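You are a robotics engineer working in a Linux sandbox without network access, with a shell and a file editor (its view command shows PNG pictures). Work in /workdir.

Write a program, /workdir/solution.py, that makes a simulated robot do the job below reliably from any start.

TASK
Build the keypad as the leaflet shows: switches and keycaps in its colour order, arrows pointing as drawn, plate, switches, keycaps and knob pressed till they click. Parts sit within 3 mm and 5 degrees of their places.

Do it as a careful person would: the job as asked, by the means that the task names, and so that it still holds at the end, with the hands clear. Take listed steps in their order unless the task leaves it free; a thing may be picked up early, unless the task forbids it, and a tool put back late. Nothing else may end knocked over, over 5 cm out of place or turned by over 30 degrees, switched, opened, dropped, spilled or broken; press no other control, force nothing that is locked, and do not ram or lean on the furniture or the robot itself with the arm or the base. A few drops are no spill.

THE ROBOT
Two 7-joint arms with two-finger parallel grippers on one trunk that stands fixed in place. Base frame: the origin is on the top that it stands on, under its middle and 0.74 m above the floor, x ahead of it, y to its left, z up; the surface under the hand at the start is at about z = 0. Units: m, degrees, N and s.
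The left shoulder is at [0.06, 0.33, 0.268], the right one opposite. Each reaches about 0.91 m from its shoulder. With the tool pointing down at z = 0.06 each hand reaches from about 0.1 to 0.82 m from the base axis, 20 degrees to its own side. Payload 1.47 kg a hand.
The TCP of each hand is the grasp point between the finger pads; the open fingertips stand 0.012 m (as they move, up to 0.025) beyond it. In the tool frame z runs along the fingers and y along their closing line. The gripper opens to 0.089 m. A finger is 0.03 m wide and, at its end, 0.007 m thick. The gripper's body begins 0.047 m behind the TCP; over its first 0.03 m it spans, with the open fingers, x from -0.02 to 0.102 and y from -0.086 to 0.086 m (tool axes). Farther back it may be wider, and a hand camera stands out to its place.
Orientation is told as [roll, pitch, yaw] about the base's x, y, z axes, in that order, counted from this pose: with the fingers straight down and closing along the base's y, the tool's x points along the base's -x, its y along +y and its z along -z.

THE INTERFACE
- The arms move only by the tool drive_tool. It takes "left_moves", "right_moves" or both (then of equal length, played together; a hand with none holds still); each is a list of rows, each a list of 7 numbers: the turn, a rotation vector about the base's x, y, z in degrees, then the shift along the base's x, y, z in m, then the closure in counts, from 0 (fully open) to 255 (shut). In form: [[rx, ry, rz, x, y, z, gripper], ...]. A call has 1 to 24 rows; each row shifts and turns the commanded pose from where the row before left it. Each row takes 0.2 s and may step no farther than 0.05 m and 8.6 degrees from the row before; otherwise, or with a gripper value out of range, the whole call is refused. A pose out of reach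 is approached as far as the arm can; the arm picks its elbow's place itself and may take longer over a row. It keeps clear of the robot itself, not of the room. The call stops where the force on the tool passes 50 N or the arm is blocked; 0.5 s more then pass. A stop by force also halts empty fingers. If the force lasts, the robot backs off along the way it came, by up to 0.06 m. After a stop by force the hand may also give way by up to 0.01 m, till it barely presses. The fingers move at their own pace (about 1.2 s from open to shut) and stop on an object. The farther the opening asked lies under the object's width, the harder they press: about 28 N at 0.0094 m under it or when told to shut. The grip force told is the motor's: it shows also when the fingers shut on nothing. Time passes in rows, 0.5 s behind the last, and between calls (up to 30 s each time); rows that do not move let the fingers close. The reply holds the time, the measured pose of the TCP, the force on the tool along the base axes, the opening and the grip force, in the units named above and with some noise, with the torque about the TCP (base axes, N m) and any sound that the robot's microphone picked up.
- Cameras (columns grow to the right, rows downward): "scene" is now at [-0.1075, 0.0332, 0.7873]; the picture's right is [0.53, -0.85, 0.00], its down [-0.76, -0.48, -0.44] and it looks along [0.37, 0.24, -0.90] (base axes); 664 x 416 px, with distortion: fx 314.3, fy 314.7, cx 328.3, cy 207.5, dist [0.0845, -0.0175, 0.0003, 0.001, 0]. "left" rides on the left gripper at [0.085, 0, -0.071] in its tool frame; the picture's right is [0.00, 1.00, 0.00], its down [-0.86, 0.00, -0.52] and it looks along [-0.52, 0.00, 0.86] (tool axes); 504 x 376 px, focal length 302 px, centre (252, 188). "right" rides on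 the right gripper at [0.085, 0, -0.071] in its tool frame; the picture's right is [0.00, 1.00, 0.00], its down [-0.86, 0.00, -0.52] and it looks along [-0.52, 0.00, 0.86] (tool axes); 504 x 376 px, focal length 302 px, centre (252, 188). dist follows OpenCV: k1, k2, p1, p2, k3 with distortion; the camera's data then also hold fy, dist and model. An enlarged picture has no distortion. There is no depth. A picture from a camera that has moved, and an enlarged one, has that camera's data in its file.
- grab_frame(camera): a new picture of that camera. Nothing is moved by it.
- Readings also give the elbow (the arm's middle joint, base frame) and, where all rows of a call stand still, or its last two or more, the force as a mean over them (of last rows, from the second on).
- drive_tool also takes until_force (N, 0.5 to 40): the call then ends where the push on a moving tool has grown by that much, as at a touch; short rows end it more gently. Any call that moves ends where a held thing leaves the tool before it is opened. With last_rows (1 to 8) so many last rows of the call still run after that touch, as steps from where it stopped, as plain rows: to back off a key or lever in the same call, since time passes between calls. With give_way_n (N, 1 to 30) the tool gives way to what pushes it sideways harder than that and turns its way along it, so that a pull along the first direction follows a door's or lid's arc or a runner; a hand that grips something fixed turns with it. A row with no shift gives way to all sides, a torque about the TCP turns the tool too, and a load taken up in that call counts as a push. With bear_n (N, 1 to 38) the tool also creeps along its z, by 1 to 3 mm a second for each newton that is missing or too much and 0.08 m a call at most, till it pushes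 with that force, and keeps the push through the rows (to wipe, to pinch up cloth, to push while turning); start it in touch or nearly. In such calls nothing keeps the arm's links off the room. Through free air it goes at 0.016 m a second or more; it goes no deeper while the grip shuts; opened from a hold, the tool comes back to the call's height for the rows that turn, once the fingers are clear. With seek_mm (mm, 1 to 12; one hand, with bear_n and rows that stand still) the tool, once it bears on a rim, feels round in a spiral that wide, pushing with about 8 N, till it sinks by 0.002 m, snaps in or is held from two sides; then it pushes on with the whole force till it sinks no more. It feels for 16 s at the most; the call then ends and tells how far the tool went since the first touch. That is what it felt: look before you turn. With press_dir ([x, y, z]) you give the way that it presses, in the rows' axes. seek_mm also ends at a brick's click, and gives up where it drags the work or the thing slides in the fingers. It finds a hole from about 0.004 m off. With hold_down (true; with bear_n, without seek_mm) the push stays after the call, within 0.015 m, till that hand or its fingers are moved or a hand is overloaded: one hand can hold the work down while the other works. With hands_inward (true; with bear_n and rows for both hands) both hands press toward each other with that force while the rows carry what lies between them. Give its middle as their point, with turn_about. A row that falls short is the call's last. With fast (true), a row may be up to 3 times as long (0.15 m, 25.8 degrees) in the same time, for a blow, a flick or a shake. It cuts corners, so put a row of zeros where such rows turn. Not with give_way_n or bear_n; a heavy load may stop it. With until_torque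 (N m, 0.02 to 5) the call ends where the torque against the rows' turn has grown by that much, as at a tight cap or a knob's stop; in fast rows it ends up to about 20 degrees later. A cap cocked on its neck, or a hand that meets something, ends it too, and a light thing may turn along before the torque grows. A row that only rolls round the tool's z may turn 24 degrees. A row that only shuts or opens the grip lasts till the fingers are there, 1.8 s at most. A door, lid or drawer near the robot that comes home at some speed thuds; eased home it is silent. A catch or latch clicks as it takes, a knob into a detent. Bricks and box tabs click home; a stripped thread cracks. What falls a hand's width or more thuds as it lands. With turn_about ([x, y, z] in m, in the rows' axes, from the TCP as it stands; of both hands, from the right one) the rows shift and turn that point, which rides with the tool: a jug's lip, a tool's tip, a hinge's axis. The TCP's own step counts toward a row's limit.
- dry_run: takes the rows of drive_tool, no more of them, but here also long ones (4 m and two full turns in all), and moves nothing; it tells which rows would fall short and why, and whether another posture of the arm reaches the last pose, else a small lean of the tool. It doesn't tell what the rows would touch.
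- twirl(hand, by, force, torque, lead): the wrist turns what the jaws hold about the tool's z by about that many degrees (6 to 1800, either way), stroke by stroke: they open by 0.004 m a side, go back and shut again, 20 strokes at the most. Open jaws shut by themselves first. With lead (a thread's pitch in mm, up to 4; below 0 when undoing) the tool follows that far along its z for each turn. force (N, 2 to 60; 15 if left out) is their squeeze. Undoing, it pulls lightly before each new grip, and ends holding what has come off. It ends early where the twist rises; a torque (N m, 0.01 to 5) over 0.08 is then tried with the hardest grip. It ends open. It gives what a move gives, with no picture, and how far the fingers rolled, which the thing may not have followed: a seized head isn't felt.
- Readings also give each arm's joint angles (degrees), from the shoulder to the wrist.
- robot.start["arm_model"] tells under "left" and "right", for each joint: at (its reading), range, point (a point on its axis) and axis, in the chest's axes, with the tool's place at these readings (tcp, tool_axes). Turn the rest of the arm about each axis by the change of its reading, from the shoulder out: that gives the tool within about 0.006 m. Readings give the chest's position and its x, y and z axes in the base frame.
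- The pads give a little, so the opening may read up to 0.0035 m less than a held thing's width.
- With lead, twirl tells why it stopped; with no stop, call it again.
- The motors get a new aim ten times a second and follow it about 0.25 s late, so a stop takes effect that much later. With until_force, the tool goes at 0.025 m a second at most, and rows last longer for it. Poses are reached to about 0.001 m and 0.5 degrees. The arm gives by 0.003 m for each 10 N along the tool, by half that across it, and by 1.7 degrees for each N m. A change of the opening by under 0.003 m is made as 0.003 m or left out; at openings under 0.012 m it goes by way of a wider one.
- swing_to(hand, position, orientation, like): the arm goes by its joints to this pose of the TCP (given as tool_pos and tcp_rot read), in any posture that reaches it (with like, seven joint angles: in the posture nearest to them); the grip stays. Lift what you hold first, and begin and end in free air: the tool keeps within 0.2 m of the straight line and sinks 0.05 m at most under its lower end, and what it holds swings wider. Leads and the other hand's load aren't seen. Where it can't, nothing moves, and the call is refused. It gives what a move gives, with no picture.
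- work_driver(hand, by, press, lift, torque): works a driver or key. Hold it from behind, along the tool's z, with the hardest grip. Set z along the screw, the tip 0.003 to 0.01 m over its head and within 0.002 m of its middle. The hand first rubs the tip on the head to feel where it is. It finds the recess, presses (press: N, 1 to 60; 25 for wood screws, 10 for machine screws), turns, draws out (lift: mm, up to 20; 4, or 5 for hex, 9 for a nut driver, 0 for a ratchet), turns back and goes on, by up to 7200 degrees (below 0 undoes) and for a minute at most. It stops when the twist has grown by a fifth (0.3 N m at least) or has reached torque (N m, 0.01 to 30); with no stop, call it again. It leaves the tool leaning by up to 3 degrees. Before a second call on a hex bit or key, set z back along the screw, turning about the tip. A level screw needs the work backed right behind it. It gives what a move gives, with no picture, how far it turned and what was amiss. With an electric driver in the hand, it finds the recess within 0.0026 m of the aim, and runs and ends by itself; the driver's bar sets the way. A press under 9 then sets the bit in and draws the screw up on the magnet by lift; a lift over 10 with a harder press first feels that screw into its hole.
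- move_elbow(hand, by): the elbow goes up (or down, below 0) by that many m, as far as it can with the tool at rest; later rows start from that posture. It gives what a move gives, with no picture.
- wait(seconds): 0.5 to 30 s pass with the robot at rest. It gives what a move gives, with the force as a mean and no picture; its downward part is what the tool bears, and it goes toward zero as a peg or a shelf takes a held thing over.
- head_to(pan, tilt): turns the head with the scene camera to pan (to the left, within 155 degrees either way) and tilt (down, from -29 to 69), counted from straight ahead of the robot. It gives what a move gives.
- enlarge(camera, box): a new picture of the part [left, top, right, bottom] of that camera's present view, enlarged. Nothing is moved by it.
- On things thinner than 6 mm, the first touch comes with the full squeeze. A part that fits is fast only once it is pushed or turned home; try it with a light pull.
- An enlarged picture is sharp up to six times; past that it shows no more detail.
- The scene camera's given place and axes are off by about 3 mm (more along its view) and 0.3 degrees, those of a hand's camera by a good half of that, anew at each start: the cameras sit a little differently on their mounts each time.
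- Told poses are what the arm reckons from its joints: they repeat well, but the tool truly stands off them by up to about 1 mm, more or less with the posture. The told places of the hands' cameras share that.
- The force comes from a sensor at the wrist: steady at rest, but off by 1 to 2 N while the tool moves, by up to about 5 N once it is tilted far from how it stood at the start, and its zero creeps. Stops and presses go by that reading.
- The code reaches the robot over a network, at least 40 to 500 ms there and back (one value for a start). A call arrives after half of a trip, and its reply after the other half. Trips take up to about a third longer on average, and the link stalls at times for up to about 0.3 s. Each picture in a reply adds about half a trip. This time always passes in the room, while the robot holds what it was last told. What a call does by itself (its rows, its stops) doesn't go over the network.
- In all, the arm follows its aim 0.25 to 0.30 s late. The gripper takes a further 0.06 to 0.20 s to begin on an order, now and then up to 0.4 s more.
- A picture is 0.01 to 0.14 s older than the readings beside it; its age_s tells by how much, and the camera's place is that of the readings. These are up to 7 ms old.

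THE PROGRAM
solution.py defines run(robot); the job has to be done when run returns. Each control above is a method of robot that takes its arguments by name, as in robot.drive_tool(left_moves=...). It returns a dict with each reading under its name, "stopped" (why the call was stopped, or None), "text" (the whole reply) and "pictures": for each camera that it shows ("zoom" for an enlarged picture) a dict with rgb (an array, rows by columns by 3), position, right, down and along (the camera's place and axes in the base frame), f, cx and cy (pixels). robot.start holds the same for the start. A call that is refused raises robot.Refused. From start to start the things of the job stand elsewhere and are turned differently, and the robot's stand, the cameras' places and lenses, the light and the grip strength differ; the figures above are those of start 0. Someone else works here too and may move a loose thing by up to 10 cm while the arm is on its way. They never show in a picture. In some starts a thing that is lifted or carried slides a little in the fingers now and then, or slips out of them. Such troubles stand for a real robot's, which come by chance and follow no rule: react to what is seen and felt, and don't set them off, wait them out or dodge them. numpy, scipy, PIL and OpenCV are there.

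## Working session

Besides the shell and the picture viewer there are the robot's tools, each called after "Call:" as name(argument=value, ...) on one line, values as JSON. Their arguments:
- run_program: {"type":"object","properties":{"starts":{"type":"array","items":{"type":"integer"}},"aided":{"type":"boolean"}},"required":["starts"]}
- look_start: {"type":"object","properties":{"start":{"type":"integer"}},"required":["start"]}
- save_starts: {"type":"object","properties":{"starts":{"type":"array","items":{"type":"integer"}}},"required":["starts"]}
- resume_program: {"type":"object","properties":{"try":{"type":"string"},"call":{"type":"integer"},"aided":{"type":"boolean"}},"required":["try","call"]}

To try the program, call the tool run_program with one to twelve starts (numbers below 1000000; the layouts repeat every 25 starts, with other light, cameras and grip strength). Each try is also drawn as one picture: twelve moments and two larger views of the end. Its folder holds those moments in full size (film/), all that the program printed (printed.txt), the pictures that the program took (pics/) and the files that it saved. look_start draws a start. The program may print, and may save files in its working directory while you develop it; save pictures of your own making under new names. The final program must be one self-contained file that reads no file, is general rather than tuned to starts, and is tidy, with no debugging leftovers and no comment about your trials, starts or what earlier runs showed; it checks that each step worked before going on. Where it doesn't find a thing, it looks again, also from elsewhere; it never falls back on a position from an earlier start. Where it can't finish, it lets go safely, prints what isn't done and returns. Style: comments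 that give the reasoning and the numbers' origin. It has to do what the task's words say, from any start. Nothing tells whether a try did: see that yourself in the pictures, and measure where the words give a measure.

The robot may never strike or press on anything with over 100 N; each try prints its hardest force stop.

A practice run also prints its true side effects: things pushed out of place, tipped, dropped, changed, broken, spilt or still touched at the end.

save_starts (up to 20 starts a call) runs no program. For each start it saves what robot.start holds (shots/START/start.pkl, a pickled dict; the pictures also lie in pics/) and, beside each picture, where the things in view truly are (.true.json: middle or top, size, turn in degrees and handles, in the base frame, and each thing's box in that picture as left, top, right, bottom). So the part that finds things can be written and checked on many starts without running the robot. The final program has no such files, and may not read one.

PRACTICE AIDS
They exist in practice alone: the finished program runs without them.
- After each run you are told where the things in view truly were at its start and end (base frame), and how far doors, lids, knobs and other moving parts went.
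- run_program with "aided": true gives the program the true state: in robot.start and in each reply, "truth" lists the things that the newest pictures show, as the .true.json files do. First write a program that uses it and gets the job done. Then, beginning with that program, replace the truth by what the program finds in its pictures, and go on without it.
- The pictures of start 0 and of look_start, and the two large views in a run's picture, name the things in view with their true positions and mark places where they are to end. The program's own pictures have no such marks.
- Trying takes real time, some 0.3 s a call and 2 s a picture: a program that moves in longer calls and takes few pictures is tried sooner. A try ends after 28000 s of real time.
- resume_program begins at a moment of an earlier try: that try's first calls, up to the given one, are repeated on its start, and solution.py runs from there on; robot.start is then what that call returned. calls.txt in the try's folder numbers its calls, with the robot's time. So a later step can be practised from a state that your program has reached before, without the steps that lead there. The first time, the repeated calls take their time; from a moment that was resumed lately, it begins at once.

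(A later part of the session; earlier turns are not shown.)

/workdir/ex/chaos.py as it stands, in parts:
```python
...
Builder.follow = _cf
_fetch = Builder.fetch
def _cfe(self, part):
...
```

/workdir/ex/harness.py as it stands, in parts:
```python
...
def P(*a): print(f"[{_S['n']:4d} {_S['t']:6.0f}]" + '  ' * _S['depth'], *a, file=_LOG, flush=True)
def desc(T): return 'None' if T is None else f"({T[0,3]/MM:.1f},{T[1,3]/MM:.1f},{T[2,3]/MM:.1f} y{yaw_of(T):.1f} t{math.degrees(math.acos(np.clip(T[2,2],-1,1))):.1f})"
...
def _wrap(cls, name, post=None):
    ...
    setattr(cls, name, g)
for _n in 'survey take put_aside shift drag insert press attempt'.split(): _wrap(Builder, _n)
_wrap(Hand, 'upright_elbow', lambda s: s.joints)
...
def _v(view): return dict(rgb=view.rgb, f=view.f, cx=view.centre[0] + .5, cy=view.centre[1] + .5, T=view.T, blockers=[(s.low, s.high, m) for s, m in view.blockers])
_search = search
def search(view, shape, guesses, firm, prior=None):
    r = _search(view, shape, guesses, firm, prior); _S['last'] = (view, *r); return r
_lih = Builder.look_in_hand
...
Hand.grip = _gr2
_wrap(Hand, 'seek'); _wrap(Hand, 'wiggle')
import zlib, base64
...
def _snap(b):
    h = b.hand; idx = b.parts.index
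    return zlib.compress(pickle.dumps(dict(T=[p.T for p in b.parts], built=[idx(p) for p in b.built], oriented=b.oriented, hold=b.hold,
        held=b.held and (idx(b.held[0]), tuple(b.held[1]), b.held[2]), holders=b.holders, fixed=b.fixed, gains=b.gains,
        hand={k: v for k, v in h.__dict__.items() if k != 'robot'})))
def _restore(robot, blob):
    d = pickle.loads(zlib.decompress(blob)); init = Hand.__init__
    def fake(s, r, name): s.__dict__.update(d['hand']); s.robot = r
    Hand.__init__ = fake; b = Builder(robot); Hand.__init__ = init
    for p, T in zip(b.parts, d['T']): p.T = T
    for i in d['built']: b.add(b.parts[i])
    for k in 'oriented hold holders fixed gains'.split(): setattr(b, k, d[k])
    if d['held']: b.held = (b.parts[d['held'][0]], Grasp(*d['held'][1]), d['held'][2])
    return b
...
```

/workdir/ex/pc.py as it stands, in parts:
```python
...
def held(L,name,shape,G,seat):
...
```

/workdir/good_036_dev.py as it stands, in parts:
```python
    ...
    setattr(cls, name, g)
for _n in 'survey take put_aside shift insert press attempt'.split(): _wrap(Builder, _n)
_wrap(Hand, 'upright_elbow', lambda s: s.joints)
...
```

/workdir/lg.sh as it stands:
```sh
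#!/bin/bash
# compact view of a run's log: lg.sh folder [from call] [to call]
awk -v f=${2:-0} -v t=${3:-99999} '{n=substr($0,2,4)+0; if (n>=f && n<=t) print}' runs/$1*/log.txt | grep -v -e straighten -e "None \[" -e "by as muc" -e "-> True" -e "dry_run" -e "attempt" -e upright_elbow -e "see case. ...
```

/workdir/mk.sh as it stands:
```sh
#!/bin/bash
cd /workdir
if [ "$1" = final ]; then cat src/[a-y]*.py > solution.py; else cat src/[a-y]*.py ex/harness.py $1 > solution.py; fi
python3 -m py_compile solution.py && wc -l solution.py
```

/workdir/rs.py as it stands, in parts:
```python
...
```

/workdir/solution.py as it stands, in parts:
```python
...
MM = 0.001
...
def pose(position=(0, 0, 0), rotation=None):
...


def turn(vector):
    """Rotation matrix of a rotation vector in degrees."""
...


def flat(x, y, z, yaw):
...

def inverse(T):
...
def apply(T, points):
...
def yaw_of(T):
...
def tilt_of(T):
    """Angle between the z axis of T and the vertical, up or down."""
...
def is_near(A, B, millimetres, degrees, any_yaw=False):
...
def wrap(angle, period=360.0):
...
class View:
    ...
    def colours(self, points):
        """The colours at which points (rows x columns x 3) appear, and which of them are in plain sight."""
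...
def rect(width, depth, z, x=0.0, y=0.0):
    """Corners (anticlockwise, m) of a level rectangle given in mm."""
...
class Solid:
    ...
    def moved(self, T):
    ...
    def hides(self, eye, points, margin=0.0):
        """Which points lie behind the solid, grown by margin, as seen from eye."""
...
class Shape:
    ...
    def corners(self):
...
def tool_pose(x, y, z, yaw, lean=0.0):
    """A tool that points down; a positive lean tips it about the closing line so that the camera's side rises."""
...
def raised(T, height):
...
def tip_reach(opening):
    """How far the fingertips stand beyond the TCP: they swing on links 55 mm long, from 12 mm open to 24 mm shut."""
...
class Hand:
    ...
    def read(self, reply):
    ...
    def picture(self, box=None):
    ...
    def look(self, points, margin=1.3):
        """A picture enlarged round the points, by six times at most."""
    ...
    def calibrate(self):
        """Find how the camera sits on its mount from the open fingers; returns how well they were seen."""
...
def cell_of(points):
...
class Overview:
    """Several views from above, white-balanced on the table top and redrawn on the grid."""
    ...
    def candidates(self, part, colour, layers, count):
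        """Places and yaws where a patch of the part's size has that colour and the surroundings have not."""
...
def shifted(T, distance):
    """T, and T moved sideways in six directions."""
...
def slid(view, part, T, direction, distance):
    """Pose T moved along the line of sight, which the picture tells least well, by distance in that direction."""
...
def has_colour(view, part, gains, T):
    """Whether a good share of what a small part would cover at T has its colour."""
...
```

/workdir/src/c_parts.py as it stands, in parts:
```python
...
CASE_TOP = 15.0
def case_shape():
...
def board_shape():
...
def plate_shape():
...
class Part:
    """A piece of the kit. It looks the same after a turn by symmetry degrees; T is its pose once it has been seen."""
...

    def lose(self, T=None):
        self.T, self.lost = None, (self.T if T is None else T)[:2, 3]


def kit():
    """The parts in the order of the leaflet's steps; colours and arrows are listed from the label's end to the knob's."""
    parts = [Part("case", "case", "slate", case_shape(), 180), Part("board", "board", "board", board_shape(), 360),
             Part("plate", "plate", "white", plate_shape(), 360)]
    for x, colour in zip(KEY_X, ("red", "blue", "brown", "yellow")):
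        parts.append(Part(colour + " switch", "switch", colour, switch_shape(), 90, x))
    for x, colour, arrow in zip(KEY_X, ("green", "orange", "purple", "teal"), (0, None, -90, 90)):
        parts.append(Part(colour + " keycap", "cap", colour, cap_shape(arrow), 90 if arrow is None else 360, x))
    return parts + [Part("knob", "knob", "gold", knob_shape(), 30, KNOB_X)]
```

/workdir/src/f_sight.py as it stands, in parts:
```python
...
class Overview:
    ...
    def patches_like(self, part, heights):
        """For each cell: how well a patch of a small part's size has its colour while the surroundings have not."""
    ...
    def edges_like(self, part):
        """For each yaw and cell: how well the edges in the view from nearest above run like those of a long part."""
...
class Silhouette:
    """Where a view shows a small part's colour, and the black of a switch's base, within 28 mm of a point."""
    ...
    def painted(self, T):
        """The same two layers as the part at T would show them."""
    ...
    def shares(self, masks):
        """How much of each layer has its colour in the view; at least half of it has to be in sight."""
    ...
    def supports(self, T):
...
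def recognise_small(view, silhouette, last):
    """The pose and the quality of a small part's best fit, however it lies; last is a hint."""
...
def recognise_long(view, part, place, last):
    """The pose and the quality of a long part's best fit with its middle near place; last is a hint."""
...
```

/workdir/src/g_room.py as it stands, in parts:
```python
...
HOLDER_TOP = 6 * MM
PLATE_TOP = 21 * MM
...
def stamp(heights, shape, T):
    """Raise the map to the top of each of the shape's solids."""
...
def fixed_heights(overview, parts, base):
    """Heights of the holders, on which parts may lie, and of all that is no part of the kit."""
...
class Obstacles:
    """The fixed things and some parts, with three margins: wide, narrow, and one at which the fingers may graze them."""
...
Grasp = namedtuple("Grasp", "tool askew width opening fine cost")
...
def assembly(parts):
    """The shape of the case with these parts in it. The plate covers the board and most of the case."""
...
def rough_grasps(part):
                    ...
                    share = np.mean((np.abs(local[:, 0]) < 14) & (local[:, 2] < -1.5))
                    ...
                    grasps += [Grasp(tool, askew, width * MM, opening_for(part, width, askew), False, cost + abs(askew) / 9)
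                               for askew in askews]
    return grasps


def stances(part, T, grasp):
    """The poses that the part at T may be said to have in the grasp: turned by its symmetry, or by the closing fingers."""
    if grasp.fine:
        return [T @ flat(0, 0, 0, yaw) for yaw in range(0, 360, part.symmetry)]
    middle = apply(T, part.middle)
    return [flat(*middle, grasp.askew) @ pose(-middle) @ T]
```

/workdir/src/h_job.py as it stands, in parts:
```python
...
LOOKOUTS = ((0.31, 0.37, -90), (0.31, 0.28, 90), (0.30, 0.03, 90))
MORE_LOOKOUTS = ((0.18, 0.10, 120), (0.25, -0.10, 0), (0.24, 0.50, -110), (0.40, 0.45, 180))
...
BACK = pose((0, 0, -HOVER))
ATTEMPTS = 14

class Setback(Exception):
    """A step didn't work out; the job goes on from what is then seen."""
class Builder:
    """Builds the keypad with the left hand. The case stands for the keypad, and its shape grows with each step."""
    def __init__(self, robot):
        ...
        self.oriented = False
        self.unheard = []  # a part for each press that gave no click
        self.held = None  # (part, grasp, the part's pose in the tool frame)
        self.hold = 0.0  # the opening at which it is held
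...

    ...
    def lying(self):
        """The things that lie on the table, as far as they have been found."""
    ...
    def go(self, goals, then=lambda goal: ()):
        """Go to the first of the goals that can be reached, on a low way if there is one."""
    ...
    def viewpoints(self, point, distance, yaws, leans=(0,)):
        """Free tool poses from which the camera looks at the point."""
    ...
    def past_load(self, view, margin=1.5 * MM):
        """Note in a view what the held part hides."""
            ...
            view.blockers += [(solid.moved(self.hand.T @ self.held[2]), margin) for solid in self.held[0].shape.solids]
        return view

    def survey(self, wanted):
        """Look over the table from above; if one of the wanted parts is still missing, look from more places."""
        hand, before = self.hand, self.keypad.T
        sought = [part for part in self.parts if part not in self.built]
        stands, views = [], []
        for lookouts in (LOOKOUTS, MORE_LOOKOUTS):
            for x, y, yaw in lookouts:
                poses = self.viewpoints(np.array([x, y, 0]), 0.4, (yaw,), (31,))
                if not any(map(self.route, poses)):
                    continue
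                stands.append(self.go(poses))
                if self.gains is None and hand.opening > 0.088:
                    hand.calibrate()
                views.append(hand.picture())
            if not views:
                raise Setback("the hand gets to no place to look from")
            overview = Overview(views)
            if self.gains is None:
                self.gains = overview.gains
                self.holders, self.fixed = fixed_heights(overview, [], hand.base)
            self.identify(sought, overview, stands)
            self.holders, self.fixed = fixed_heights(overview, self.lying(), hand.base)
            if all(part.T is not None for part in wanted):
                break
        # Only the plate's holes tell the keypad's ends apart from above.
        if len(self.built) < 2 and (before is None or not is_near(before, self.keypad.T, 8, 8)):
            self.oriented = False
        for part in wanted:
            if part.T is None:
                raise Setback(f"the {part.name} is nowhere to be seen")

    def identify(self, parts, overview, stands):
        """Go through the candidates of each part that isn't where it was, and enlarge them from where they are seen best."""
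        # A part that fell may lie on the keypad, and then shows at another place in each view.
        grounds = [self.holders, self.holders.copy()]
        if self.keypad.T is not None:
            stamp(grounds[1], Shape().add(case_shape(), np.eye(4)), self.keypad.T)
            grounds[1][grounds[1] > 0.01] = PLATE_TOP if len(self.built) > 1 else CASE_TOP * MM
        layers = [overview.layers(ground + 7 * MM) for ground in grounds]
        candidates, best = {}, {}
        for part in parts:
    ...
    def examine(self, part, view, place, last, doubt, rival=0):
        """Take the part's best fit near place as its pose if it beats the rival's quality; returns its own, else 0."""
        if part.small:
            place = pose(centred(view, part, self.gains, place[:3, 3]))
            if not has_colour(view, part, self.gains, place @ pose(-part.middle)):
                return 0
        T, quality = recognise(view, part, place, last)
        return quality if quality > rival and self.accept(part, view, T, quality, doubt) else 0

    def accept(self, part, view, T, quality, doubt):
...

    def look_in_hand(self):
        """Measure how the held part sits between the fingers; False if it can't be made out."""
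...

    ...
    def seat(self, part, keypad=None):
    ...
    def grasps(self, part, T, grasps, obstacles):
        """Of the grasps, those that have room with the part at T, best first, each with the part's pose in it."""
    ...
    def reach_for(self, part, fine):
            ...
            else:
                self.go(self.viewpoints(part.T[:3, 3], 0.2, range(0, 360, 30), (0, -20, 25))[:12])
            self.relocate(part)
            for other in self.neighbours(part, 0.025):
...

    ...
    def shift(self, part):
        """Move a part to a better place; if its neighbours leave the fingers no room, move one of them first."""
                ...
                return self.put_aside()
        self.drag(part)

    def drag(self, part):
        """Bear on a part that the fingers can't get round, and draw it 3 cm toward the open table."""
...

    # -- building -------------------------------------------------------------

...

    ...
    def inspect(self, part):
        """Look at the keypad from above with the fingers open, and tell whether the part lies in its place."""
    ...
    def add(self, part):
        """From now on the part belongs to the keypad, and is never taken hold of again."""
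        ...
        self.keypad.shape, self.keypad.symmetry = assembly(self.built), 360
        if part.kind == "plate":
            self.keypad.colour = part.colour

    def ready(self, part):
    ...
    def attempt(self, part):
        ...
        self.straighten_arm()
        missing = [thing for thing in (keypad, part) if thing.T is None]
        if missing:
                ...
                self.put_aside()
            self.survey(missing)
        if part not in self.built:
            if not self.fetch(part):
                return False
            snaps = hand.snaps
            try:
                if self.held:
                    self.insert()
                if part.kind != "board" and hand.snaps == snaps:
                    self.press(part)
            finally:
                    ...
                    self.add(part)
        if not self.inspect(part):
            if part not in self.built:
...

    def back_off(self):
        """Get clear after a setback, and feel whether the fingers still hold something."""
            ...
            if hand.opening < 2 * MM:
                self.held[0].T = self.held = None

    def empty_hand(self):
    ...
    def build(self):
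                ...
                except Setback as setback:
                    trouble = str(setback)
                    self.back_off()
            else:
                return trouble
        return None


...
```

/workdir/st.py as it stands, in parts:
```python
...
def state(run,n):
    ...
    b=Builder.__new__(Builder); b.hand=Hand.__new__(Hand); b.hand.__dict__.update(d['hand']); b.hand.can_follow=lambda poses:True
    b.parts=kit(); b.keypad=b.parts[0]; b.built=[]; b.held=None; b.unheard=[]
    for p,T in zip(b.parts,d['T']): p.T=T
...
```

```bash
cd /workdir && for r in 038_start26 038_start27 038_start30 038_start33 037_start25; do echo "== $r"; ./lg.sh $r | grep -v DRY | tail -42 | head -24 | cut -c1-120; done
```

```text
== 038_start26
582 see brown switch (513.4,561.7,14.6 y-76.2 t145.0) q=0.52 NO 
593 see brown switch (580.8,629.9,-2.8 y175.8 t157.1) q=0.53 NO 
594 see brown switch (573.1,639.5,15.0 y-73.7 t158.5) q=0.55 NO 
596 SETBACK the brown switch is nowhere to be seen
596 survey [1]
613 see brown switch (512.3,606.8,15.6 y-73.9 t145.9) q=0.58 NO 
614 see brown switch (512.1,518.3,16.7 y-109.3 t135.8) q=0.57 NO 
615 see brown switch (511.9,567.9,16.8 y23.2 t147.9) q=0.56 NO 
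616 see brown switch (512.0,582.8,16.2 y-71.0 t146.8) q=0.56 NO 
627 see brown switch (561.3,619.6,23.7 y-53.4 t65.3) q=0.54 NO 
632 see brown switch (265.2,158.8,39.5 y-100.7 t110.6) q=0.64 OK
632 take brown switch [4]
636 see brown switch (262.9,152.8,32.6 y174.3 t144.1) q=0.93 OK
640 see brown switch (262.9,152.8,32.7 y173.7 t144.0) q=0.90 NO 
640 SETBACK the brown switch has moved
641 survey [1]
658 see brown switch (512.4,602.8,16.6 y30.7 t150.0) q=0.54 NO 
659 see brown switch (512.0,522.4,16.1 y-78.3 t145.3) q=0.58 NO 
660 see brown switch (513.5,579.0,13.0 y-118.3 t91.9) q=0.52 NO 
661 see brown switch (517.7,552.8,4.8 y-26.1 t118.7) q=0.48 NO 
672 see brown switch (580.5,620.0,-1.0 y165.2 t85.1) q=0.55 NO 
673 see brown switch (573.1,641.9,16.2 y48.1 t138.7) q=0.55 NO 
675 SETBACK the brown switch is nowhere to be seen
675 survey [1]
== 038_start27
769 seated True green keycap (0.1,-0.0,0.0 y-0.1 t0.0) q=0.73
772 take orange keycap [4]
776 see orange keycap (57.6,130.1,0.1 y57.0 t0.1) q=0.79 OK
778 grasp G(fine=True askew=0 c=0.0 (6.5,0.0,26.3 y0.0 t180.0)) world (63.0,126.5,26.3 y0.0 t180.0)
780 gripped 17.9
781 insert
783 CHAOS dropped orange keycap (183.3,163.9,99.6 y-61.0 t179.6)
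783 SETBACK the chaos
787 survey [1]
802 see orange keycap (622.9,-210.3,8.8 y20.4 t60.9) q=0.63 OK
805 take orange keycap [4]
808 SETBACK the orange keycap has moved
808 survey [1]
823 see orange keycap (620.6,-202.3,9.4 y-37.8 t122.9) q=0.28 NO 
825 see orange keycap (118.5,145.1,9.2 y-139.2 t109.7) q=0.47 NO 
838 see orange keycap (622.5,-178.7,9.0 y82.7 t142.5) q=0.51 NO 
839 see orange keycap (620.9,-64.1,10.8 y-169.7 t146.5) q=0.62 OK
841 take orange keycap [4]
841 SETBACK the arm finds no way
844 take orange keycap [4]
844 SETBACK the arm finds no way
844 take orange keycap [4]
844 SETBACK the arm finds no way
844 take orange keycap [4]
== 038_start30
737 SETBACK the red switch is nowhere to be seen
737 survey [1]
752 see red switch (359.7,-201.2,5.9 y89.2 t16.3) q=0.35 NO 
753 see red switch (262.1,-201.7,6.4 y-92.6 t27.0) q=0.32 NO 
754 see red switch (347.5,-192.2,18.6 y-78.0 t116.3) q=0.38 NO 
755 see red switch (270.8,-190.5,21.1 y55.3 t139.2) q=0.36 NO 
768 see red switch (265.7,-190.7,-0.2 y64.7 t0.8) q=0.33 NO 
771 see red switch (352.7,-198.0,13.0 y93.6 t153.8) q=0.37 NO 
774 see red switch (257.8,-277.5,10.9 y-62.0 t87.6) q=0.49 NO 
775 see red switch (257.4,-221.4,12.1 y-88.9 t90.1) q=0.45 NO 
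775 SETBACK the red switch is nowhere to be seen
775 survey [1]
790 see red switch (359.4,-200.9,7.1 y89.4 t19.5) q=0.37 NO 
791 see red switch (265.6,-193.0,6.3 y71.5 t1.4) q=0.29 NO 
792 see red switch (357.2,-190.8,6.1 y27.5 t0.7) q=0.29 NO 
793 see red switch (262.3,-201.5,6.6 y-91.6 t25.9) q=0.34 NO 
806 see red switch (268.0,-193.4,0.2 y-91.4 t7.4) q=0.36 NO 
809 see red switch (352.5,-197.9,13.0 y130.9 t141.5) q=0.39 NO 
812 see red switch (257.5,-279.9,11.0 y-129.6 t89.8) q=0.48 NO 
813 see red switch (257.5,-264.3,8.6 y-62.5 t89.5) q=0.47 NO 
813 SETBACK the red switch is nowhere to be seen
813 survey [1]
828 see red switch (361.3,-194.9,8.4 y93.5 t29.4) q=0.36 NO 
829 see red switch (263.4,-196.7,7.5 y-8.6 t15.4) q=0.34 NO 
== 038_start33
541 see plate (333.9,-185.0,14.2 y-89.4 t1.9) q=0.32 NO 
542 see plate (31.7,-291.2,-0.4 y-58.3 t28.9) q=0.11 NO 
546 see plate (220.3,379.8,12.9 y86.4 t0.4) q=0.32 NO 
550 see plate (359.2,181.6,11.3 y-159.0 t1.3) q=0.54 NO 
550 SETBACK the plate is nowhere to be seen
550 survey [1]
567 see plate (359.4,181.6,11.1 y-159.0 t1.4) q=0.54 NO 
571 see plate (220.3,379.9,12.9 y86.5 t0.1) q=0.32 NO 
575 see plate (368.6,-191.0,-3.9 y-179.9 t0.6) q=0.18 NO 
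588 see plate (332.8,-181.7,22.5 y-90.3 t2.0) q=0.38 NO 
589 see plate (34.0,-295.4,1.7 y-87.4 t0.9) q=0.04 NO 
593 see plate (220.2,379.9,12.8 y-93.5 t0.6) q=0.32 NO 
597 see plate (359.3,181.6,11.0 y-158.9 t1.2) q=0.54 NO 
597 SETBACK the plate is nowhere to be seen
597 survey [1]
614 see plate (359.4,181.8,11.2 y-159.0 t1.4) q=0.54 NO 
618 see plate (220.3,379.8,12.8 y86.5 t0.2) q=0.33 NO 
622 see plate (366.2,-197.0,-12.1 y-179.7 t0.6) q=0.17 NO 
635 see plate (333.8,-184.3,16.4 y-89.3 t1.8) q=0.33 NO 
636 see plate (29.6,-298.3,-5.9 y-92.5 t0.9) q=0.04 NO 
640 see plate (220.3,379.8,12.8 y86.5 t0.4) q=0.32 NO 
644 see plate (359.2,184.7,17.9 y-159.2 t7.3) q=0.51 NO 
644 SETBACK the plate is nowhere to be seen
644 survey [1]
== 037_start25
297 gripped 49.9
297 survey [1]
301  the held thing left the tool; the comman [0.327, 0.3108, 0.2626] [0.4, 0.1, -0.2]
301 SETBACK the arm was stopped on its way
302 survey [2]
318 see case (371.6,168.7,0.1 y-179.9 t0.1) q=0.87 OK
319 see plate (370.6,169.1,11.8 y0.5 t2.1) q=0.61 NO 
323 see plate (239.7,450.0,-3.0 y-168.9 t24.4) q=0.28 NO 
327 see plate (279.2,-140.4,6.7 y90.2 t0.6) q=0.33 NO 
330 see plate (285.6,452.9,12.7 y7.3 t17.9) q=0.31 NO 
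331 see plate (165.1,393.4,14.1 y98.5 t0.2) q=0.33 NO 
332 see plate (196.5,439.9,9.0 y-171.5 t0.2) q=0.25 NO 
345 see plate (370.5,169.1,11.5 y0.5 t2.2) q=0.64 NO 
349 see plate (344.7,334.5,4.4 y-10.1 t4.6) q=0.94 OK
349 orient
353 see case (370.3,168.5,0.1 y180.0 t0.1) q=0.88 OK
359 see case (370.9,168.5,0.4 y-180.0 t0.1) q=0.83 OK
360 -> None (370.9,168.8,0.0 y-180.0 t0.0)
360 take plate [12]
363 see plate (345.4,333.3,4.4 y-10.1 t5.5) q=0.87 OK
364 see knob (357.3,288.6,1.1 y16.8 t2.2) q=0.76 OK
364 grasp None world
364 -> False 
364 shift plate
```

```bash
cd /workdir && cp src/h_job.py /tmp/h_job_before.py && python3 - <<'EOF'
import re
p='src/h_job.py'; s=open(p).read()
def between(a,b,new):
    global s
    i=s.index(a); j=s.index(b,i); s=s[:i]+new+s[j:]
def rep(a,b):
    global s
    assert s.count(a)==1,(a,s.count(a)); s=s.replace(a,b)

between('    def survey(self, wanted):','    def look_in_hand(self):','''    def survey(self, wanted):
        """Look over the table from above; if one of the wanted parts is still missing, look closer and from more places."""
        hand, before = self.hand, self.keypad.T
        sought = [part for part in self.parts if part not in self.built]
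        stands, views = [], []
        # A search that has failed is repeated from slightly different places.
        aside = 0.025 * turn((0, 0, 130 * self.vain_searches))[0] * bool(self.vain_searches)
        for lookouts in (LOOKOUTS, MORE_LOOKOUTS):
            for x, y, yaw in lookouts:
                poses = self.viewpoints(aside + (x, y, 0), 0.4, (yaw,), (31,))
                if not any(map(self.route, poses)):
                    continue
                stands.append(self.go(poses))
                if self.gains is None and hand.opening > 0.088:
                    hand.calibrate()
                views.append(hand.picture())
            if not views:
                raise Setback("the hand gets to no place to look from")
            overview = Overview(views)
            if self.gains is None:
                self.gains = overview.gains
            self.holders, self.fixed = fixed_heights(overview, self.lying(), hand.base)
            leads = self.identify(sought, overview, stands)
            self.holders, self.fixed = fixed_heights(overview, self.lying(), hand.base)
            for part in wanted:
                self.follow_up(part, leads.get(part, []))
            if all(part.T is not None for part in wanted):
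                break
        self.vain_searches = self.vain_searches + 1 if any(part.T is None for part in wanted) else 0
        # Only the plate's holes tell the keypad's ends apart from above.
        if len(self.built) < 2 and (before is None or self.keypad.T is None or not is_near(before, self.keypad.T, 8, 8)):
            self.oriented = False

    def likely_places(self, part, overview):
        """Level poses of the part's middle where the overview shows something like it; none if it is where it was."""
        ground = self.holders.copy()
        if part is not self.keypad and self.keypad.T is not None:
            # A part that fell may lie on the keypad, and then shows at another place in each view.
            stamp(ground, case_shape(), self.keypad.T)
            ground[ground > 0.01] = PLATE_TOP if len(self.built) > 1 else CASE_TOP * MM
        scores = overview.patches_like(part, ground + 7 * MM) if part.small else overview.edges_like(part)
        places = [raised(T, ground[cell_of(T[:3, 3])] + part.middle[2]) for T in overview.candidates(part, scores, 5)]
        if part.T is None:
            return places
        still_there = any(part.lies_at(T, 0.008) and (part.small or abs(wrap(yaw_of(T) - yaw_of(part.T), 180)) < 8) for T in places)
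        return [] if still_there else [part.place()] + places

    def identify(self, parts, overview, stands):
        """Enlarge each part's likely places from where they are seen best. Returns all fits with their qualities."""
        pending, fits = {part: self.likely_places(part, overview) for part in parts}, {}
        while pending := {part: places for part, places in pending.items() if places}:
            jobs = []
            for part, places in pending.items():
                outline = apply(places[0], rect(*(part.size[:2] / MM + 12), 0))
                sight = [view.colours(outline[None])[1].sum() - np.linalg.norm((view.eye - places[0][:3, 3])[:2])
                         for view in overview.views]
                jobs.append((np.argmax(sight), part, places.pop(0), outline))
            for index, part, place, outline in sorted(jobs, key=lambda job: -job[0]):
                if part.small and any(other.small and other is not part and not pending.get(other) and other.lies_at(place, 0.007)
                                      for other in self.lying()):
                    continue
                if not is_near(self.hand.aim, stands[index], 20, 5):
                    self.go([stands[index]])
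                view = self.hand.look(outline, 1.1)
                T, quality = self.examine(part, view, place, part.T if part.T is not None and part.lies_at(place, MM) else None)
                best = all(quality > other for other, _ in fits.setdefault(part, []))
                fits[part].append((quality, T))
                # A middling fit may be a stripe or a shadow of that colour, so the other places get their turn.
                if best and self.accept(part, view, T, quality, 3 * MM) and quality > 0.76:
                    pending[part] = []
        return fits

    def follow_up(self, part, fits):
        """While a part is missing, look closely and from several sides at the poor fits that came nearest to it."""
        for quality, T in sorted(fits, key=lambda entry: -entry[0])[:2]:
            for side in (0, 120, 240):
                poses = self.viewpoints(apply(T, part.middle), 0.2, np.add(side, (0, 30, -30)), (15, -10, 35))
                if part.T is not None or quality < 0.35 or not any(map(self.route, poses)):
                    continue
                self.go(poses)
                view = self.hand.look(apply(T, part.shape.corners()), 2.2 if part.small else 1.3)
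                self.accept(part, view, *self.examine(part, view, part.place(T), T), 1.7 * MM)

    def examine(self, part, view, place, last):
        """The pose and the quality of the part's best fit with its middle near place; last is a hint."""
        if not part.small:
            return recognise_long(view, part, place, last)
        silhouette = Silhouette(view, part, self.gains, place[:3, 3])
        if self.keypad.T is not None:
            self.past_keypad(view, self.keypad.shape)
        T, quality = recognise_small(view, silhouette, last)
        return T, quality * silhouette.supports(T)

    def accept(self, part, view, T, quality, doubt):
        """Check a fit, and rest it on what it lies on if its height is off by no more than doubt."""
        # It takes less to believe that a thing is still where it was.
        if quality < (0.52 if part.T is not None and is_near(T, part.T, 3, 3) else 0.62 if part.small else 0.68):
            return False
        if tilt_of(T) < (4 if part.small else 2) and T[2, 2] > 0:
            T = part.place(T) @ pose(-part.middle)
        elif part.small and not self.on_something(part, T):
            doubt = 8 * MM
        lowest = min(T[2, 3], apply(T, part.shape.corners())[:, 2].min())
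        if lowest < -max(doubt, 6 * MM):
            return False
        grounds = (0, HOLDER_TOP, PLATE_TOP) if doubt < 8 * MM else (0,)
        error = min((ground - lowest for ground in grounds), key=abs)
        part.T = slid(view, part, T, (0, 0, 1), error) if abs(error) < doubt else T
        return True

    def on_something(self, part, T):
        """Whether a small part at T may rest on a holder or a long part rather than on the table."""
        heights = Obstacles(self.fixed, [other for other in self.lying() if not other.small]).limits["wide"]
        return heights[cell_of(apply(T, part.shape.corners()))].max() > 2 * MM

    def refine(self, part):
        """Look closely at a part from where the hand is; False if it isn't about where it was."""
        view = self.past_load(self.hand.look(apply(part.T, part.shape.corners()), 2 if part.small else 1.15))
        if part is not self.keypad or tilt_of(part.T) > 0.1:
            return self.accept(part, view, *self.examine(part, view, part.place(), part.T), 1.7 * MM)
        # The keypad stands level. Its row fits nearly as well one key further on, so that is tried as well.
        guesses = shifted(part.T, 2.5 * MM) + [part.T @ pose((x * MM, 0, 0)) for x in (-19, -6, 6, 19)]
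        # Past the plate in the hand too little of it is seen to tell its yaw anew.
        yaw = 0.1 if self.held and self.held[0].kind == "plate" else 8
        return self.accept(part, view, *search(view, part.shape, guesses, (8, 8, 0.3, 0.1, 0.1, yaw)), 1.7 * MM)

    def relocate(self, part):
        if not self.refine(part):
            part.lose()
            raise Setback(f"the {part.name} has moved")

''')
rep('''        return view

    def survey(''','''        return view

    def past_keypad(self, view, shape):
        """Note in a view what the keypad, built as far as that shape, hides."""
        view.blockers += [(solid.moved(self.keypad.T), -0.2 * MM) for solid in shape.solids]

    def survey(''')
rep('''        self.unheard = []  # a part for each press that gave no click
''','''        self.vain_searches = 0  # in a row
        self.doubts = []  # a part for each check that only half succeeded
''')
rep("ATTEMPTS = 14","ATTEMPTS = 24  # for each part; a part that fell needs up to five to be upright in the hand again")
rep('''                self.go(self.viewpoints(part.T[:3, 3], 0.2, range(0, 360, 30), (0, -20, 25))[:12])
''','''                poses = self.viewpoints(part.T[:3, 3], 0.2, range(0, 360, 30), (0, -20, 25))[:12]
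                if not any(map(self.route, poses)):
                    return None, None
                self.go(poses)
''')
between('        self.drag(part)\n','    # -- building ---','''        # What seems to be in the way may be gone by now, so the next attempt begins with a new survey.
        part.lose()
        raise Setback(f"the fingers can't get at the {part.name}")

''')
rep('''        if part.small:
            # An empty hole has much the same outline as a switch.
            if part not in self.built and not has_colour(view, part, self.gains, raised(seat, 3 * MM)):
                return False
            view.blockers += [(solid.moved(keypad.T), -0.2 * MM) for solid in assembly(others).solids]
''','''        if part.small:
            # An empty hole has much the same outline as a switch.
            silhouette = Silhouette(view, part, self.gains, apply(seat, part.middle))
            if part not in self.built and silhouette.shares(silhouette.painted(seat))[0] < 0.2:
                return False
            self.past_keypad(view, assembly(others))
''')
rep('''        if part.kind == "plate":
            self.keypad.colour = part.colour
''','')
rep('''            self.survey(missing)
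        if part not in self.built:
''','''            self.survey(missing)
            # A long part that has fallen on the case hides it.
            if keypad.T is None and part.T is not None and part not in self.built and part.T[2, 3] > 0.011 and self.built:
                if np.linalg.norm(part.T[:2, 3] - keypad.lost) < 0.06:
                    return self.shift(part)
            for thing in missing:
                if thing.T is None:
                    raise Setback(f"the {thing.name} is nowhere to be seen")
        if part not in self.built:
''')
between('        if not self.inspect(part):','    def back_off(self):','''        seen = self.inspect(part)
        if part in self.built:
            if not seen:
                self.doubt(part, "clicked, but isn't seen in its place")
        elif seen:
            if part.kind != "board":
                self.doubt(part, "is seen in its place, but no click was heard")
            self.add(part)
        else:
            part.lose(self.seat(part))
            raise Setback(f"the {part.name} isn't in its place")
        return True

    def doubt(self, part, remark):
        """A step whose check only half succeeds is repeated twice; then the job goes on, and says so."""
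        self.doubts.append(part)
        if self.doubts.count(part) < 3:
            raise Setback(f"the {part.name} {remark}")
        print(f"Not certain: the {part.name} {remark}.")

''')
rep('''                self.held[0].T = self.held = None
''','''                self.held[0].lose(hand.T)
                self.held = None
''')
rep('''                    trouble = str(setback)
                    self.back_off()
''','''                    trouble = str(setback)
                    self.back_off()
                if self.vain_searches == 4:
                    return trouble
''')
rep('''        missing = [thing for thing in (keypad, part) if thing.T is None]''','''        missing = [thing for thing in (keypad, part) if thing.T is None and thing not in self.built]''')
open(p,'w').write(s)

p='src/c_parts.py'; s=open(p).read()
rep('''    def lose(self, T=None):
''','''    def place(self, T=None):
        """The level pose of its middle when it lies at T, or as it was last seen."""
        T = self.T if T is None else T
        return flat(*apply(T, self.middle), yaw_of(T))

    def lies_at(self, place, distance):
        return np.linalg.norm((self.place() - place)[:2, 3]) < distance

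    def lose(self, T=None):
''')
rep('''Part("case", "case", "slate", case_shape(), 180), Part("board", "board", "board", board_shape(), 360),
             Part("plate", "plate", "white", plate_shape(), 360)]''','''Part("case", "case", None, case_shape(), 180), Part("board", "board", None, board_shape(), 360),
             Part("plate", "plate", None, plate_shape(), 360)]''')
open(p,'w').write(s)

p='src/g_room.py'; s=open(p).read()
rep('''                               for askew in askews]
    return grasps
''','''                               for askew in askews]
    if part.small:
        # However it lies, an upright pinch across its middle at least gets it to a free place.
        width, middle = 1.2 * part.size[0], apply(part.T, part.middle)
        for yaw, x, depth in product(range(0, 360, 30), (0, -9, 9), (4, 1.5, -1)):
            tool = inverse(part.T) @ tool_pose(*middle, yaw) @ pose((x * MM, 0, depth * MM - tip_reach(width)))
            grasps.append(Grasp(tool, 0, width, width + 0.012, False, 24 + abs(x) / 9 - depth / 2))
    return grasps
''')
open(p,'w').write(s)

p='ex/harness.py'; s=open(p).read()
rep("'survey take put_aside shift drag insert press attempt'","'survey take put_aside shift insert press attempt'")
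rep('''def search(view, shape, guesses, firm, prior=None):
    r = _search(view, shape, guesses, firm, prior)''','''def search(view, *a):
    r = _search(view, *a)''')
rep("T=[p.T for p in b.parts],","T=[p.T for p in b.parts], lost=[p.lost for p in b.parts],")
rep("    for i in d['built']: b.add","    for p, T in zip(b.parts, d.get('lost', [])): p.lost = T\n    for i in d['built']: b.add")
s=s.replace("_wrap(Hand, 'seek')","""_ex = Builder.examine
def _ex2(self, part, view, place, last):
    T, q = _ex(self, part, view, place, last); _S['ex'] = (place, last)
    if q < .6: P('exam', part.name, 'at', desc(place), '->', desc(T), f'q={q:.2f}'); _KEEP.append(dict(tag='exam', name=part.name, view=_v(view), T=T, q=q, n=_S['n'], built=len(self.built), place=place, last=last))
    return T, q
Builder.examine = _ex2
_wrap(Hand, 'seek')""")
open(p,'w').write(s)
p='ex/chaos.py'; s=open(p).read()
s=s[:s.index('_fetch = Builder.fetch')]
open(p,'w').write(s)
p='st.py'; s=open(p).read()
s=s.replace("b.unheard=[]","b.doubts=[]; b.vain_searches=0")
open(p,'w').write(s)
EOF
./mk.sh ex/chaos.py && python3 -m pyflakes solution.py 2>&1 | head
```

```text
1939 solution.py
python3.13: No module named pyflakes
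```

```bash
cd /workdir && python3 - <<'EOF'
p='src/h_job.py'; s=open(p).read()
def rep(a,b):
    global s
    assert s.count(a)==1,(a,s.count(a)); s=s.replace(a,b)
rep('''        if tilt_of(T) < (4 if part.small else 2) and T[2, 2] > 0:
            T = part.place(T) @ pose(-part.middle)
        elif part.small and not self.on_something(part, T):
            doubt = 8 * MM
''','''        grounds = (0, HOLDER_TOP, PLATE_TOP)
        if tilt_of(T) < (4 if part.small else 2) and T[2, 2] > 0:
            T = part.place(T) @ pose(-part.middle)
        elif part.small and not self.on_something(part, T):
            # The picture tells the distance of a tumbled part poorly, but here it can only lie on the table.
            grounds, doubt = (0,), 8 * MM
''')
rep('''        grounds = (0, HOLDER_TOP, PLATE_TOP) if doubt < 8 * MM else (0,)
''','')
open(p,'w').write(s)
EOF
grep -n "T = None\|\.T = self.held" src/*.py; for r in 038_start26 038_start27 038_start30 038_start33 037_start25; do python3 rs.py $r; grep -n CHAOS runs/$r/log.txt | tail -2; done
```

```text
src/c_parts.py:79:        self.T = None
[4, 64, 101, 136, 153, 207, 220, 269, 288, 300, 344, 389, 427, 461, 495, 528, 562, 596, 641, 675, 725]
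123:[ 218    271]     CHAOS dropped blue switch (322.7,217.4,86.1 y-80.4 t179.7)
172:[ 299    374]     CHAOS dropped brown switch (267.0,157.3,91.8 y-59.4 t179.9)
[4, 76, 89, 140, 165, 212, 225, 264, 302, 314, 334, 368, 373, 402, 405, 441, 447, 477, 486, 542, 555, 634, 651, 681, 715, 733, 769, 784, 808, 841, 844]
380:[ 679    974]     CHAOS dropped green keycap (281.2,238.1,85.6 y108.5 t179.7)
448:[ 783   1121]     CHAOS dropped orange keycap (183.3,163.9,99.6 y-61.0 t179.6)
[4, 88, 145, 192, 219, 252, 275, 288, 315, 323, 342, 376, 407, 420, 457, 495, 537, 579, 623, 661, 699, 737, 775, 813, 851]
184:[ 388    573]   CHAOS expected (294.9,223.8,6.0 y79.5 t0.0)
204:[ 418    615]     CHAOS dropped red switch (342.1,151.4,83.5 y-58.3 t179.8)
[4, 63, 103, 116, 175, 224, 271, 318, 363, 410, 457, 504, 550, 597, 644, 691]
27:[  61    104]     CHAOS dropped board (330.6,169.3,85.7 y110.7 t179.9)
60:[ 114    191]     CHAOS dropped plate (360.2,181.5,81.5 y74.1 t179.8)
[3, 70, 86, 129, 217, 244, 279, 297, 302, 373]
```

```bash
cd /workdir && python3 rs.py 038_start26 300 2 && sed -n 1,5p runs/038_start26/calls.txt && sed -n 296,304p runs/038_start26/calls.txt | cut -c1-100
```

```text
1921 solution.py
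038_start26 300
1 1.4 s drive_tool
2 6.8 s drive_tool
3 7.6 s drive_tool
4 8.8 s drive_tool
5 8.9 s dry_run
296 370.9 s drive_tool
297 372.2 s drive_tool
298 372.4 s dry_run
299 374.0 s drive_tool
300 375.2 s drive_tool
301 375.3 s dry_run
302 376.5 s drive_tool
303 377.9 s swing_to
304 378.1 s dry_run
```

Call:
resume_program(try="038_start26", call=300)

```text
start 26: the program ran to its end; ended at 570 s after 137 calls; force stops 0; side effects: none; picture: runs/039_start26/film.png
truly, at the start (base frame, m): keypad case middle [0.269, 0.158, 0.01], turned 30.0 degrees; keypad board middle [0.174, -0.058, 0.015], turned -38.0 degrees; switch plate middle [0.3, 0.001, 0.017], turned -86.0 degrees; red key switch middle [0.294, 0.48, 0.008], turned -170.0 degrees; blue key switch middle [0.369, 0.322, 0.014], turned 151.0 degrees; yellow key switch middle [0.366, 0.147, 0.008], turned 79.0 degrees; green keycap middle [0.274, 0.427, 0.006], turned 119.0 degrees; orange keycap middle [0.443, 0.032, 0.006], turned -84.0 degrees; purple keycap middle [0.374, 0.415, 0.006], turned 151.0 degrees; teal keycap middle [0.417, 0.152, 0.006], turned -161.0 degrees; volume knob middle [0.157, 0.169, 0.008], turned 171.0 degrees; leaflet middle [0.599, 0.17, 0.133], turned -90.0 degrees; phone case pack middle [0.798, -0.034, 0.248], turned -90.0 degrees; plate holder middle [0.3, 0.001, 0.007], turned -86.0 degrees; earphone pack middle [0.787, -0.187, 0.248], turned -90.0 degrees; scrap tray middle [0.36, -0.19, 0.013], turned -90.0 degrees
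truly, at the end (base frame, m): keypad case middle [0.269, 0.158, 0.01], turned 30.0 degrees; switch plate middle [0.269, 0.158, 0.019], turned 30.0 degrees; red key switch middle [0.23, 0.135, 0.024], turned -60.0 degrees; blue key switch middle [0.246, 0.145, 0.024], turned -60.0 degrees; brown key switch middle [0.263, 0.154, 0.024], turned -149.0 degrees; yellow key switch middle [0.279, 0.164, 0.024], turned -59.0 degrees; green keycap middle [0.274, 0.427, 0.006], turned 119.0 degrees; orange keycap middle [0.443, 0.032, 0.006], turned -84.0 degrees; purple keycap middle [0.374, 0.415, 0.006], turned 151.0 degrees; teal keycap middle [0.417, 0.152, 0.006], turned -161.0 degrees; volume knob middle [0.157, 0.169, 0.008], turned 171.0 degrees; switch holder middle [0.327, 0.301, 0.003], turned -93.0 degrees; plate holder middle [0.3, 0.001, 0.007], turned -86.0 degrees; leaflet middle [0.599, 0.17, 0.133], turned -90.0 degrees; clear dome middle [0.395, -0.503, 0.026], turned -90.0 degrees; camera parts holder middle [0.33, -0.545, 0.003], turned -90.0 degrees
None
```

```bash
cd /workdir && ./lg.sh 039_start26 | grep -v DRY | cut -c1-130 | head -70; tail -1 runs/039_start26/log.txt; python3 rs.py 038_start27 784 1
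```

```text
303 survey [1]
320 exam brown switch at (519.0,516.0,7.5 y0.0 t0.0) -> (522.5,517.1,-1.5 y1.7 t26.6) q=0.45
320 see brown switch (522.5,517.1,-1.5 y1.7 t26.6) q=0.45 NO 
321 exam brown switch at (519.0,538.5,7.5 y0.0 t0.0) -> (519.6,534.6,2.2 y6.9 t35.8) q=0.45
321 see brown switch (519.6,534.6,2.2 y6.9 t35.8) q=0.45 NO 
325 see brown switch (263.4,153.5,33.5 y174.0 t143.8) q=0.82 OK
325 take brown switch [4]
329 see brown switch (262.0,151.8,32.5 y173.7 t144.1) q=0.83 OK
331 grasp G(fine=False askew=0 c=23.0 (-5.2,17.7,-6.0 y-46.6 t35.9)) world (270.6,160.7,47.4 y153.4 t180.0)
333 gripped 21.8
334 put_aside
335 in hand brown switch q=0.86 deg [-0.2 0.3 -0.6] mm [0.42 0.16 0.19] freez=0.02 op=21.8
340 -> False 
340 take brown switch [4]
344 see brown switch (330.2,119.9,14.7 y164.8 t137.9) q=0.77 OK
345 see yellow switch (366.2,146.9,0.0 y79.0 t0.4) q=0.96 OK
347 grasp G(fine=False askew=0 c=22.0 (0.0,14.1,-8.0 y-75.3 t42.1)) world (332.0,125.6,28.6 y45.0 t180.0)
349 gripped 15.5
350 put_aside
351 in hand brown switch q=0.67 deg [ 7. 2.2 10.4] mm [ 1.22 1.53 -0.3 ] freez=-0.76 op=15.5
356 -> False 
356 take brown switch [4]
360 see brown switch (324.3,113.9,9.3 y149.9 t99.0) q=0.90 OK
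364 see brown switch (324.6,115.3,8.9 y150.0 t99.5) q=0.88 OK
366 grasp G(fine=False askew=0 c=18.5 (0.0,25.0,14.3 y90.0 t107.5)) world (333.7,130.7,31.0 y-121.6 t153.0)
368 gripped 15.5
369 put_aside
370 in hand brown switch q=0.85 deg [-0.1 0.1 0.3] mm [ 0.03 -0.52 0.07] freez=0.26 op=15.5
375 -> False 
375 take brown switch [4]
379 see brown switch (324.3,118.9,0.5 y60.2 t0.4) q=0.89 OK
381 grasp G(fine=True askew=0 c=0.0 (5.0,0.0,31.3 y0.0 t180.0)) world (326.7,122.9,31.3 y0.0 t180.0)
383 gripped 14.4
384 insert
388 in hand brown switch q=0.80 deg [-0.3 -0.3 0. ] mm [ 0.32 -0.04 0.68] freez=1.14 op=14.4
389 psf (-0.6,0.1,12.3 y0.2 t0.1) [ 0.6 -0.1 0.9]
390 keypad moved [-0.01 0.2 ] -0.01
392 psf (0.1,-0.2,3.9 y0.2 t0.1) [1.1 0.1 1. ]
392 wiggle 1.500
393 psf (0.5,-0.3,1.4 y-0.3 t0.4) [-2.5 2.6 10.9]
393 psf (-0.1,0.2,1.4 y-0.3 t0.4) [-2.5 2.6 10.9]
394 press brown switch
405 HEARD snap [-4.7, 3.4, 21.7]
411 seated True brown switch (-0.0,0.1,0.0 y0.1 t0.0) q=0.89
411 take yellow switch [4]
415 see yellow switch (366.8,147.3,0.8 y78.8 t0.3) q=0.94 OK
417 grasp G(fine=True askew=0 c=0.0 (5.0,0.0,31.3 y0.0 t180.0)) world (361.4,148.4,31.3 y0.0 t180.0)
419 gripped 14.4
420 insert
423 see case (269.0,157.5,-0.1 y30.8 t0.0) q=0.88 OK
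424 in hand yellow switch q=0.94 deg [0.1 0.5 0. ] mm [-0.62 -0.01 -1.95] freez=-1.69 op=14.1
425 psf (0.3,-0.2,11.2 y0.0 t0.1) [ 0.5 -0.2 0.9]
426 keypad moved [0.18 0.12] 0.02
428 psf (0.1,-0.2,4.5 y-0.0 t0.1) [ 0.2 -0.2 1.1]
428 wiggle 1.500
429 HEARD snap [-4.0, 2.2, 9.1]
429 psf (-0.2,0.2,0.7 y-0.1 t0.4) [-4. 2.2 9.1]
429 psf (-0.2,0.1,0.7 y-0.1 t0.4) [-4. 2.2 9.1]
434 see case (268.9,157.7,-0.1 y30.6 t0.0) q=0.89 OK
435 seated True yellow switch (0.1,0.0,0.0 y0.2 t0.0) q=0.85
437 END real 199 pics 26
[ 437    570] END real 199 pics 26
1921 solution.py
038_start27 784
```

Call:
resume_program(try="038_start27", call=784)

```text
start 27: the program ran to its end; ended at 1359 s after 255 calls; force stops 1, the hardest at 50 N; side effects: none; picture: runs/040_start27/film.png
truly, at the start (base frame, m): keypad case middle [0.203, 0.164, 0.01], turned 5.0 degrees; keypad board middle [0.112, -0.052, 0.017], turned -121.0 degrees; switch plate middle [0.217, 0.027, 0.017], turned -96.0 degrees; red key switch middle [0.372, 0.223, 0.008], turned 153.0 degrees; blue key switch middle [0.325, 0.253, 0.008], turned -65.0 degrees; brown key switch middle [0.345, 0.421, 0.014], turned 9.0 degrees; green keycap middle [0.332, 0.33, 0.012], turned 116.0 degrees; orange keycap middle [0.058, 0.13, 0.006], turned 57.0 degrees; purple keycap middle [0.306, 0.149, 0.006], turned 79.0 degrees; volume knob middle [0.106, 0.203, 0.008], turned -78.0 degrees; phone case pack middle [0.698, -0.033, 0.248], turned -90.0 degrees; leaflet middle [0.499, 0.189, 0.133], turned -90.0 degrees; earphone pack middle [0.688, -0.187, 0.248], turned -90.0 degrees; switch holder middle [0.248, 0.359, 0.003], turned -88.0 degrees; plate holder middle [0.217, 0.027, 0.007], turned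 -96.0 degrees; scrap tray middle [0.26, -0.19, 0.013], turned -90.0 degrees
truly, at the end (base frame, m): keypad case middle [0.229, 0.185, 0.01], turned 6.0 degrees; keypad board middle [0.229, 0.185, 0.022], turned 6.0 degrees; switch plate middle [0.229, 0.185, 0.019], turned 6.0 degrees; blue key switch middle [0.203, 0.182, 0.024], turned 96.0 degrees; brown key switch middle [0.222, 0.184, 0.024], turned 96.0 degrees; yellow key switch middle [0.241, 0.187, 0.024], turned -84.0 degrees; green keycap middle [0.184, 0.18, 0.033], turned 6.0 degrees; orange keycap middle [0.203, 0.182, 0.033], turned -173.0 degrees; purple keycap middle [0.306, 0.149, 0.006], turned 79.0 degrees; teal keycap middle [0.277, 0.472, 0.006], turned 95.0 degrees; volume knob middle [0.106, 0.203, 0.008], turned -78.0 degrees; plate holder middle [0.217, 0.027, 0.007], turned -96.0 degrees; switch holder middle [0.248, 0.359, 0.003], turned -88.0 degrees; leaflet middle [0.499, 0.189, 0.133], turned -90.0 degrees; clear dome middle [0.295, -0.503, 0.026], turned -90.0 degrees; leaflet middle [0.498, -0.416, 0.133], turned -91.0 degrees
None
```

```bash
cd /workdir; ./lg.sh 040_start27 | grep -v DRY | cut -c1-140 | head -110; tail -1 runs/040_start27/log.txt
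```

```text
787 survey [1]
802 exam orange keycap at (621.0,-67.5,5.5 y0.0 t0.0) -> (626.4,-79.5,14.1 y-46.1 t59.8) q=0.00
802 see orange keycap (626.4,-79.5,14.1 y-46.1 t59.8) q=0.00 NO 
803 exam orange keycap at (621.0,-127.5,5.5 y0.0 t0.0) -> (615.9,-129.7,2.6 y30.1 t51.5) q=0.41
803 see orange keycap (615.9,-129.7,2.6 y30.1 t51.5) q=0.41 NO 
804 exam orange keycap at (621.0,-88.5,5.5 y0.0 t0.0) -> (614.5,-103.3,4.4 y131.0 t51.5) q=0.40
805 exam orange keycap at (621.0,-172.5,5.5 y0.0 t0.0) -> (619.7,-155.6,-2.2 y125.0 t51.5) q=0.39
806 exam orange keycap at (621.0,-147.0,5.5 y0.0 t0.0) -> (612.5,-158.3,6.9 y29.8 t51.6) q=0.40
818 exam orange keycap at (618.8,-103.3,7.8 y131.0 t0.0) -> (619.4,-92.8,8.7 y-5.9 t93.6) q=0.53
818 see orange keycap (619.4,-92.8,8.7 y-5.9 t93.6) q=0.53 NO 
831 exam orange keycap at (621.0,-67.5,5.5 y0.0 t0.0) -> (618.6,-63.1,6.5 y-10.2 t83.0) q=0.41
831 see orange keycap (618.6,-63.1,6.5 y-10.2 t83.0) q=0.41 NO 
832 exam orange keycap at (621.0,-127.5,5.5 y0.0 t0.0) -> (611.6,-140.7,5.5 y38.0 t51.6) q=0.40
833 exam orange keycap at (621.0,-88.5,5.5 y0.0 t0.0) -> (615.1,-91.7,1.3 y-62.7 t51.6) q=0.40
834 exam orange keycap at (621.0,-172.5,5.5 y0.0 t0.0) -> (618.8,-160.3,-3.6 y-166.7 t51.6) q=0.39
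835 see orange keycap (134.1,144.5,11.0 y106.9 t102.4) q=0.82 OK
835 take orange keycap [4]
864 see orange keycap (131.8,144.8,8.9 y-76.5 t99.8) q=0.82 OK
870 see orange keycap (132.6,144.6,10.0 y16.9 t103.1) q=0.81 OK
900 grasp None world
900 -> False 
900 shift orange keycap
900 take orange keycap
934 see orange keycap (132.5,144.6,10.3 y-73.0 t103.0) q=0.85 OK
964 grasp None world
964 -> False 
964 take case
968 see case (202.7,165.7,-0.2 y6.4 t0.0) q=0.87 OK
969 see orange keycap (132.6,144.6,10.1 y-73.1 t102.9) q=0.86 OK
970 see knob (105.5,203.6,14.4 y48.8 t177.6) q=0.71 OK
971 see purple keycap (303.9,149.0,0.1 y79.1 t0.1) q=0.89 OK
973 grasp G(fine=False askew=0 c=7.8 (-3.0,0.0,24.7 y0.0 t180.0)) world (199.6,165.4,24.7 y0.0 t180.0)
975 gripped 50.2
976 put_aside
977 in hand case q=0.87 deg [-0.2 0. -0.1] mm [0.05 0.03 0.27] freez=0.25 op=50.2
982 -> False 
985 take orange keycap [4]
989 see orange keycap (132.7,144.7,9.6 y-73.0 t103.1) q=0.81 OK
991 grasp G(fine=False askew=0 c=22.7 (0.0,27.9,2.4 y90.0 t95.9)) world (124.2,142.1,36.3 y17.7 t161.0)
993 gripped 17.9
994 put_aside
995 in hand orange keycap q=0.74 deg [-0.1 0.4 0.1] mm [-0.06 0.53 -0.11] freez=-0.20 op=17.9
1000 -> False 
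1003 take orange keycap [4]
1007 see orange keycap (232.6,130.6,0.1 y93.1 t0.1) q=0.83 OK
1009 grasp G(fine=True askew=0 c=0.0 (6.5,0.0,26.3 y0.0 t180.0)) world (232.3,137.2,26.3 y0.0 t180.0)
1011 gripped 17.9
1012 insert
1015 see case (228.0,185.2,-0.0 y6.2 t0.0) q=0.88 OK
1016 in hand orange keycap q=0.73 deg [ 0.3 0.2 -0. ] mm [-0.25 0.1 -0.26] freez=-0.03 op=17.9
1017 psf (-0.1,-0.1,11.1 y0.2 t0.2) [-0.7 -0.8 0.1]
1018 keypad moved [0.02 0.01] -0.02
1020 psf (0.1,0.1,1.3 y-0.3 t0.3) [-0.5 -0.5 0.8]
1020 psf (0.1,0.1,1.3 y-0.3 t0.3) [-0.5 -0.5 0.8]
1020 psf (-0.1,-0.0,1.3 y-0.3 t0.3) [-0.5 -0.5 0.8]
1021 press orange keycap
1032 HEARD snap [-3.8, 4.9, 24.0]
1038 seated True orange keycap (0.1,-0.0,0.0 y0.4 t0.0) q=0.81
1039 END real 315 pics 32
[1039   1359] END real 315 pics 32
```

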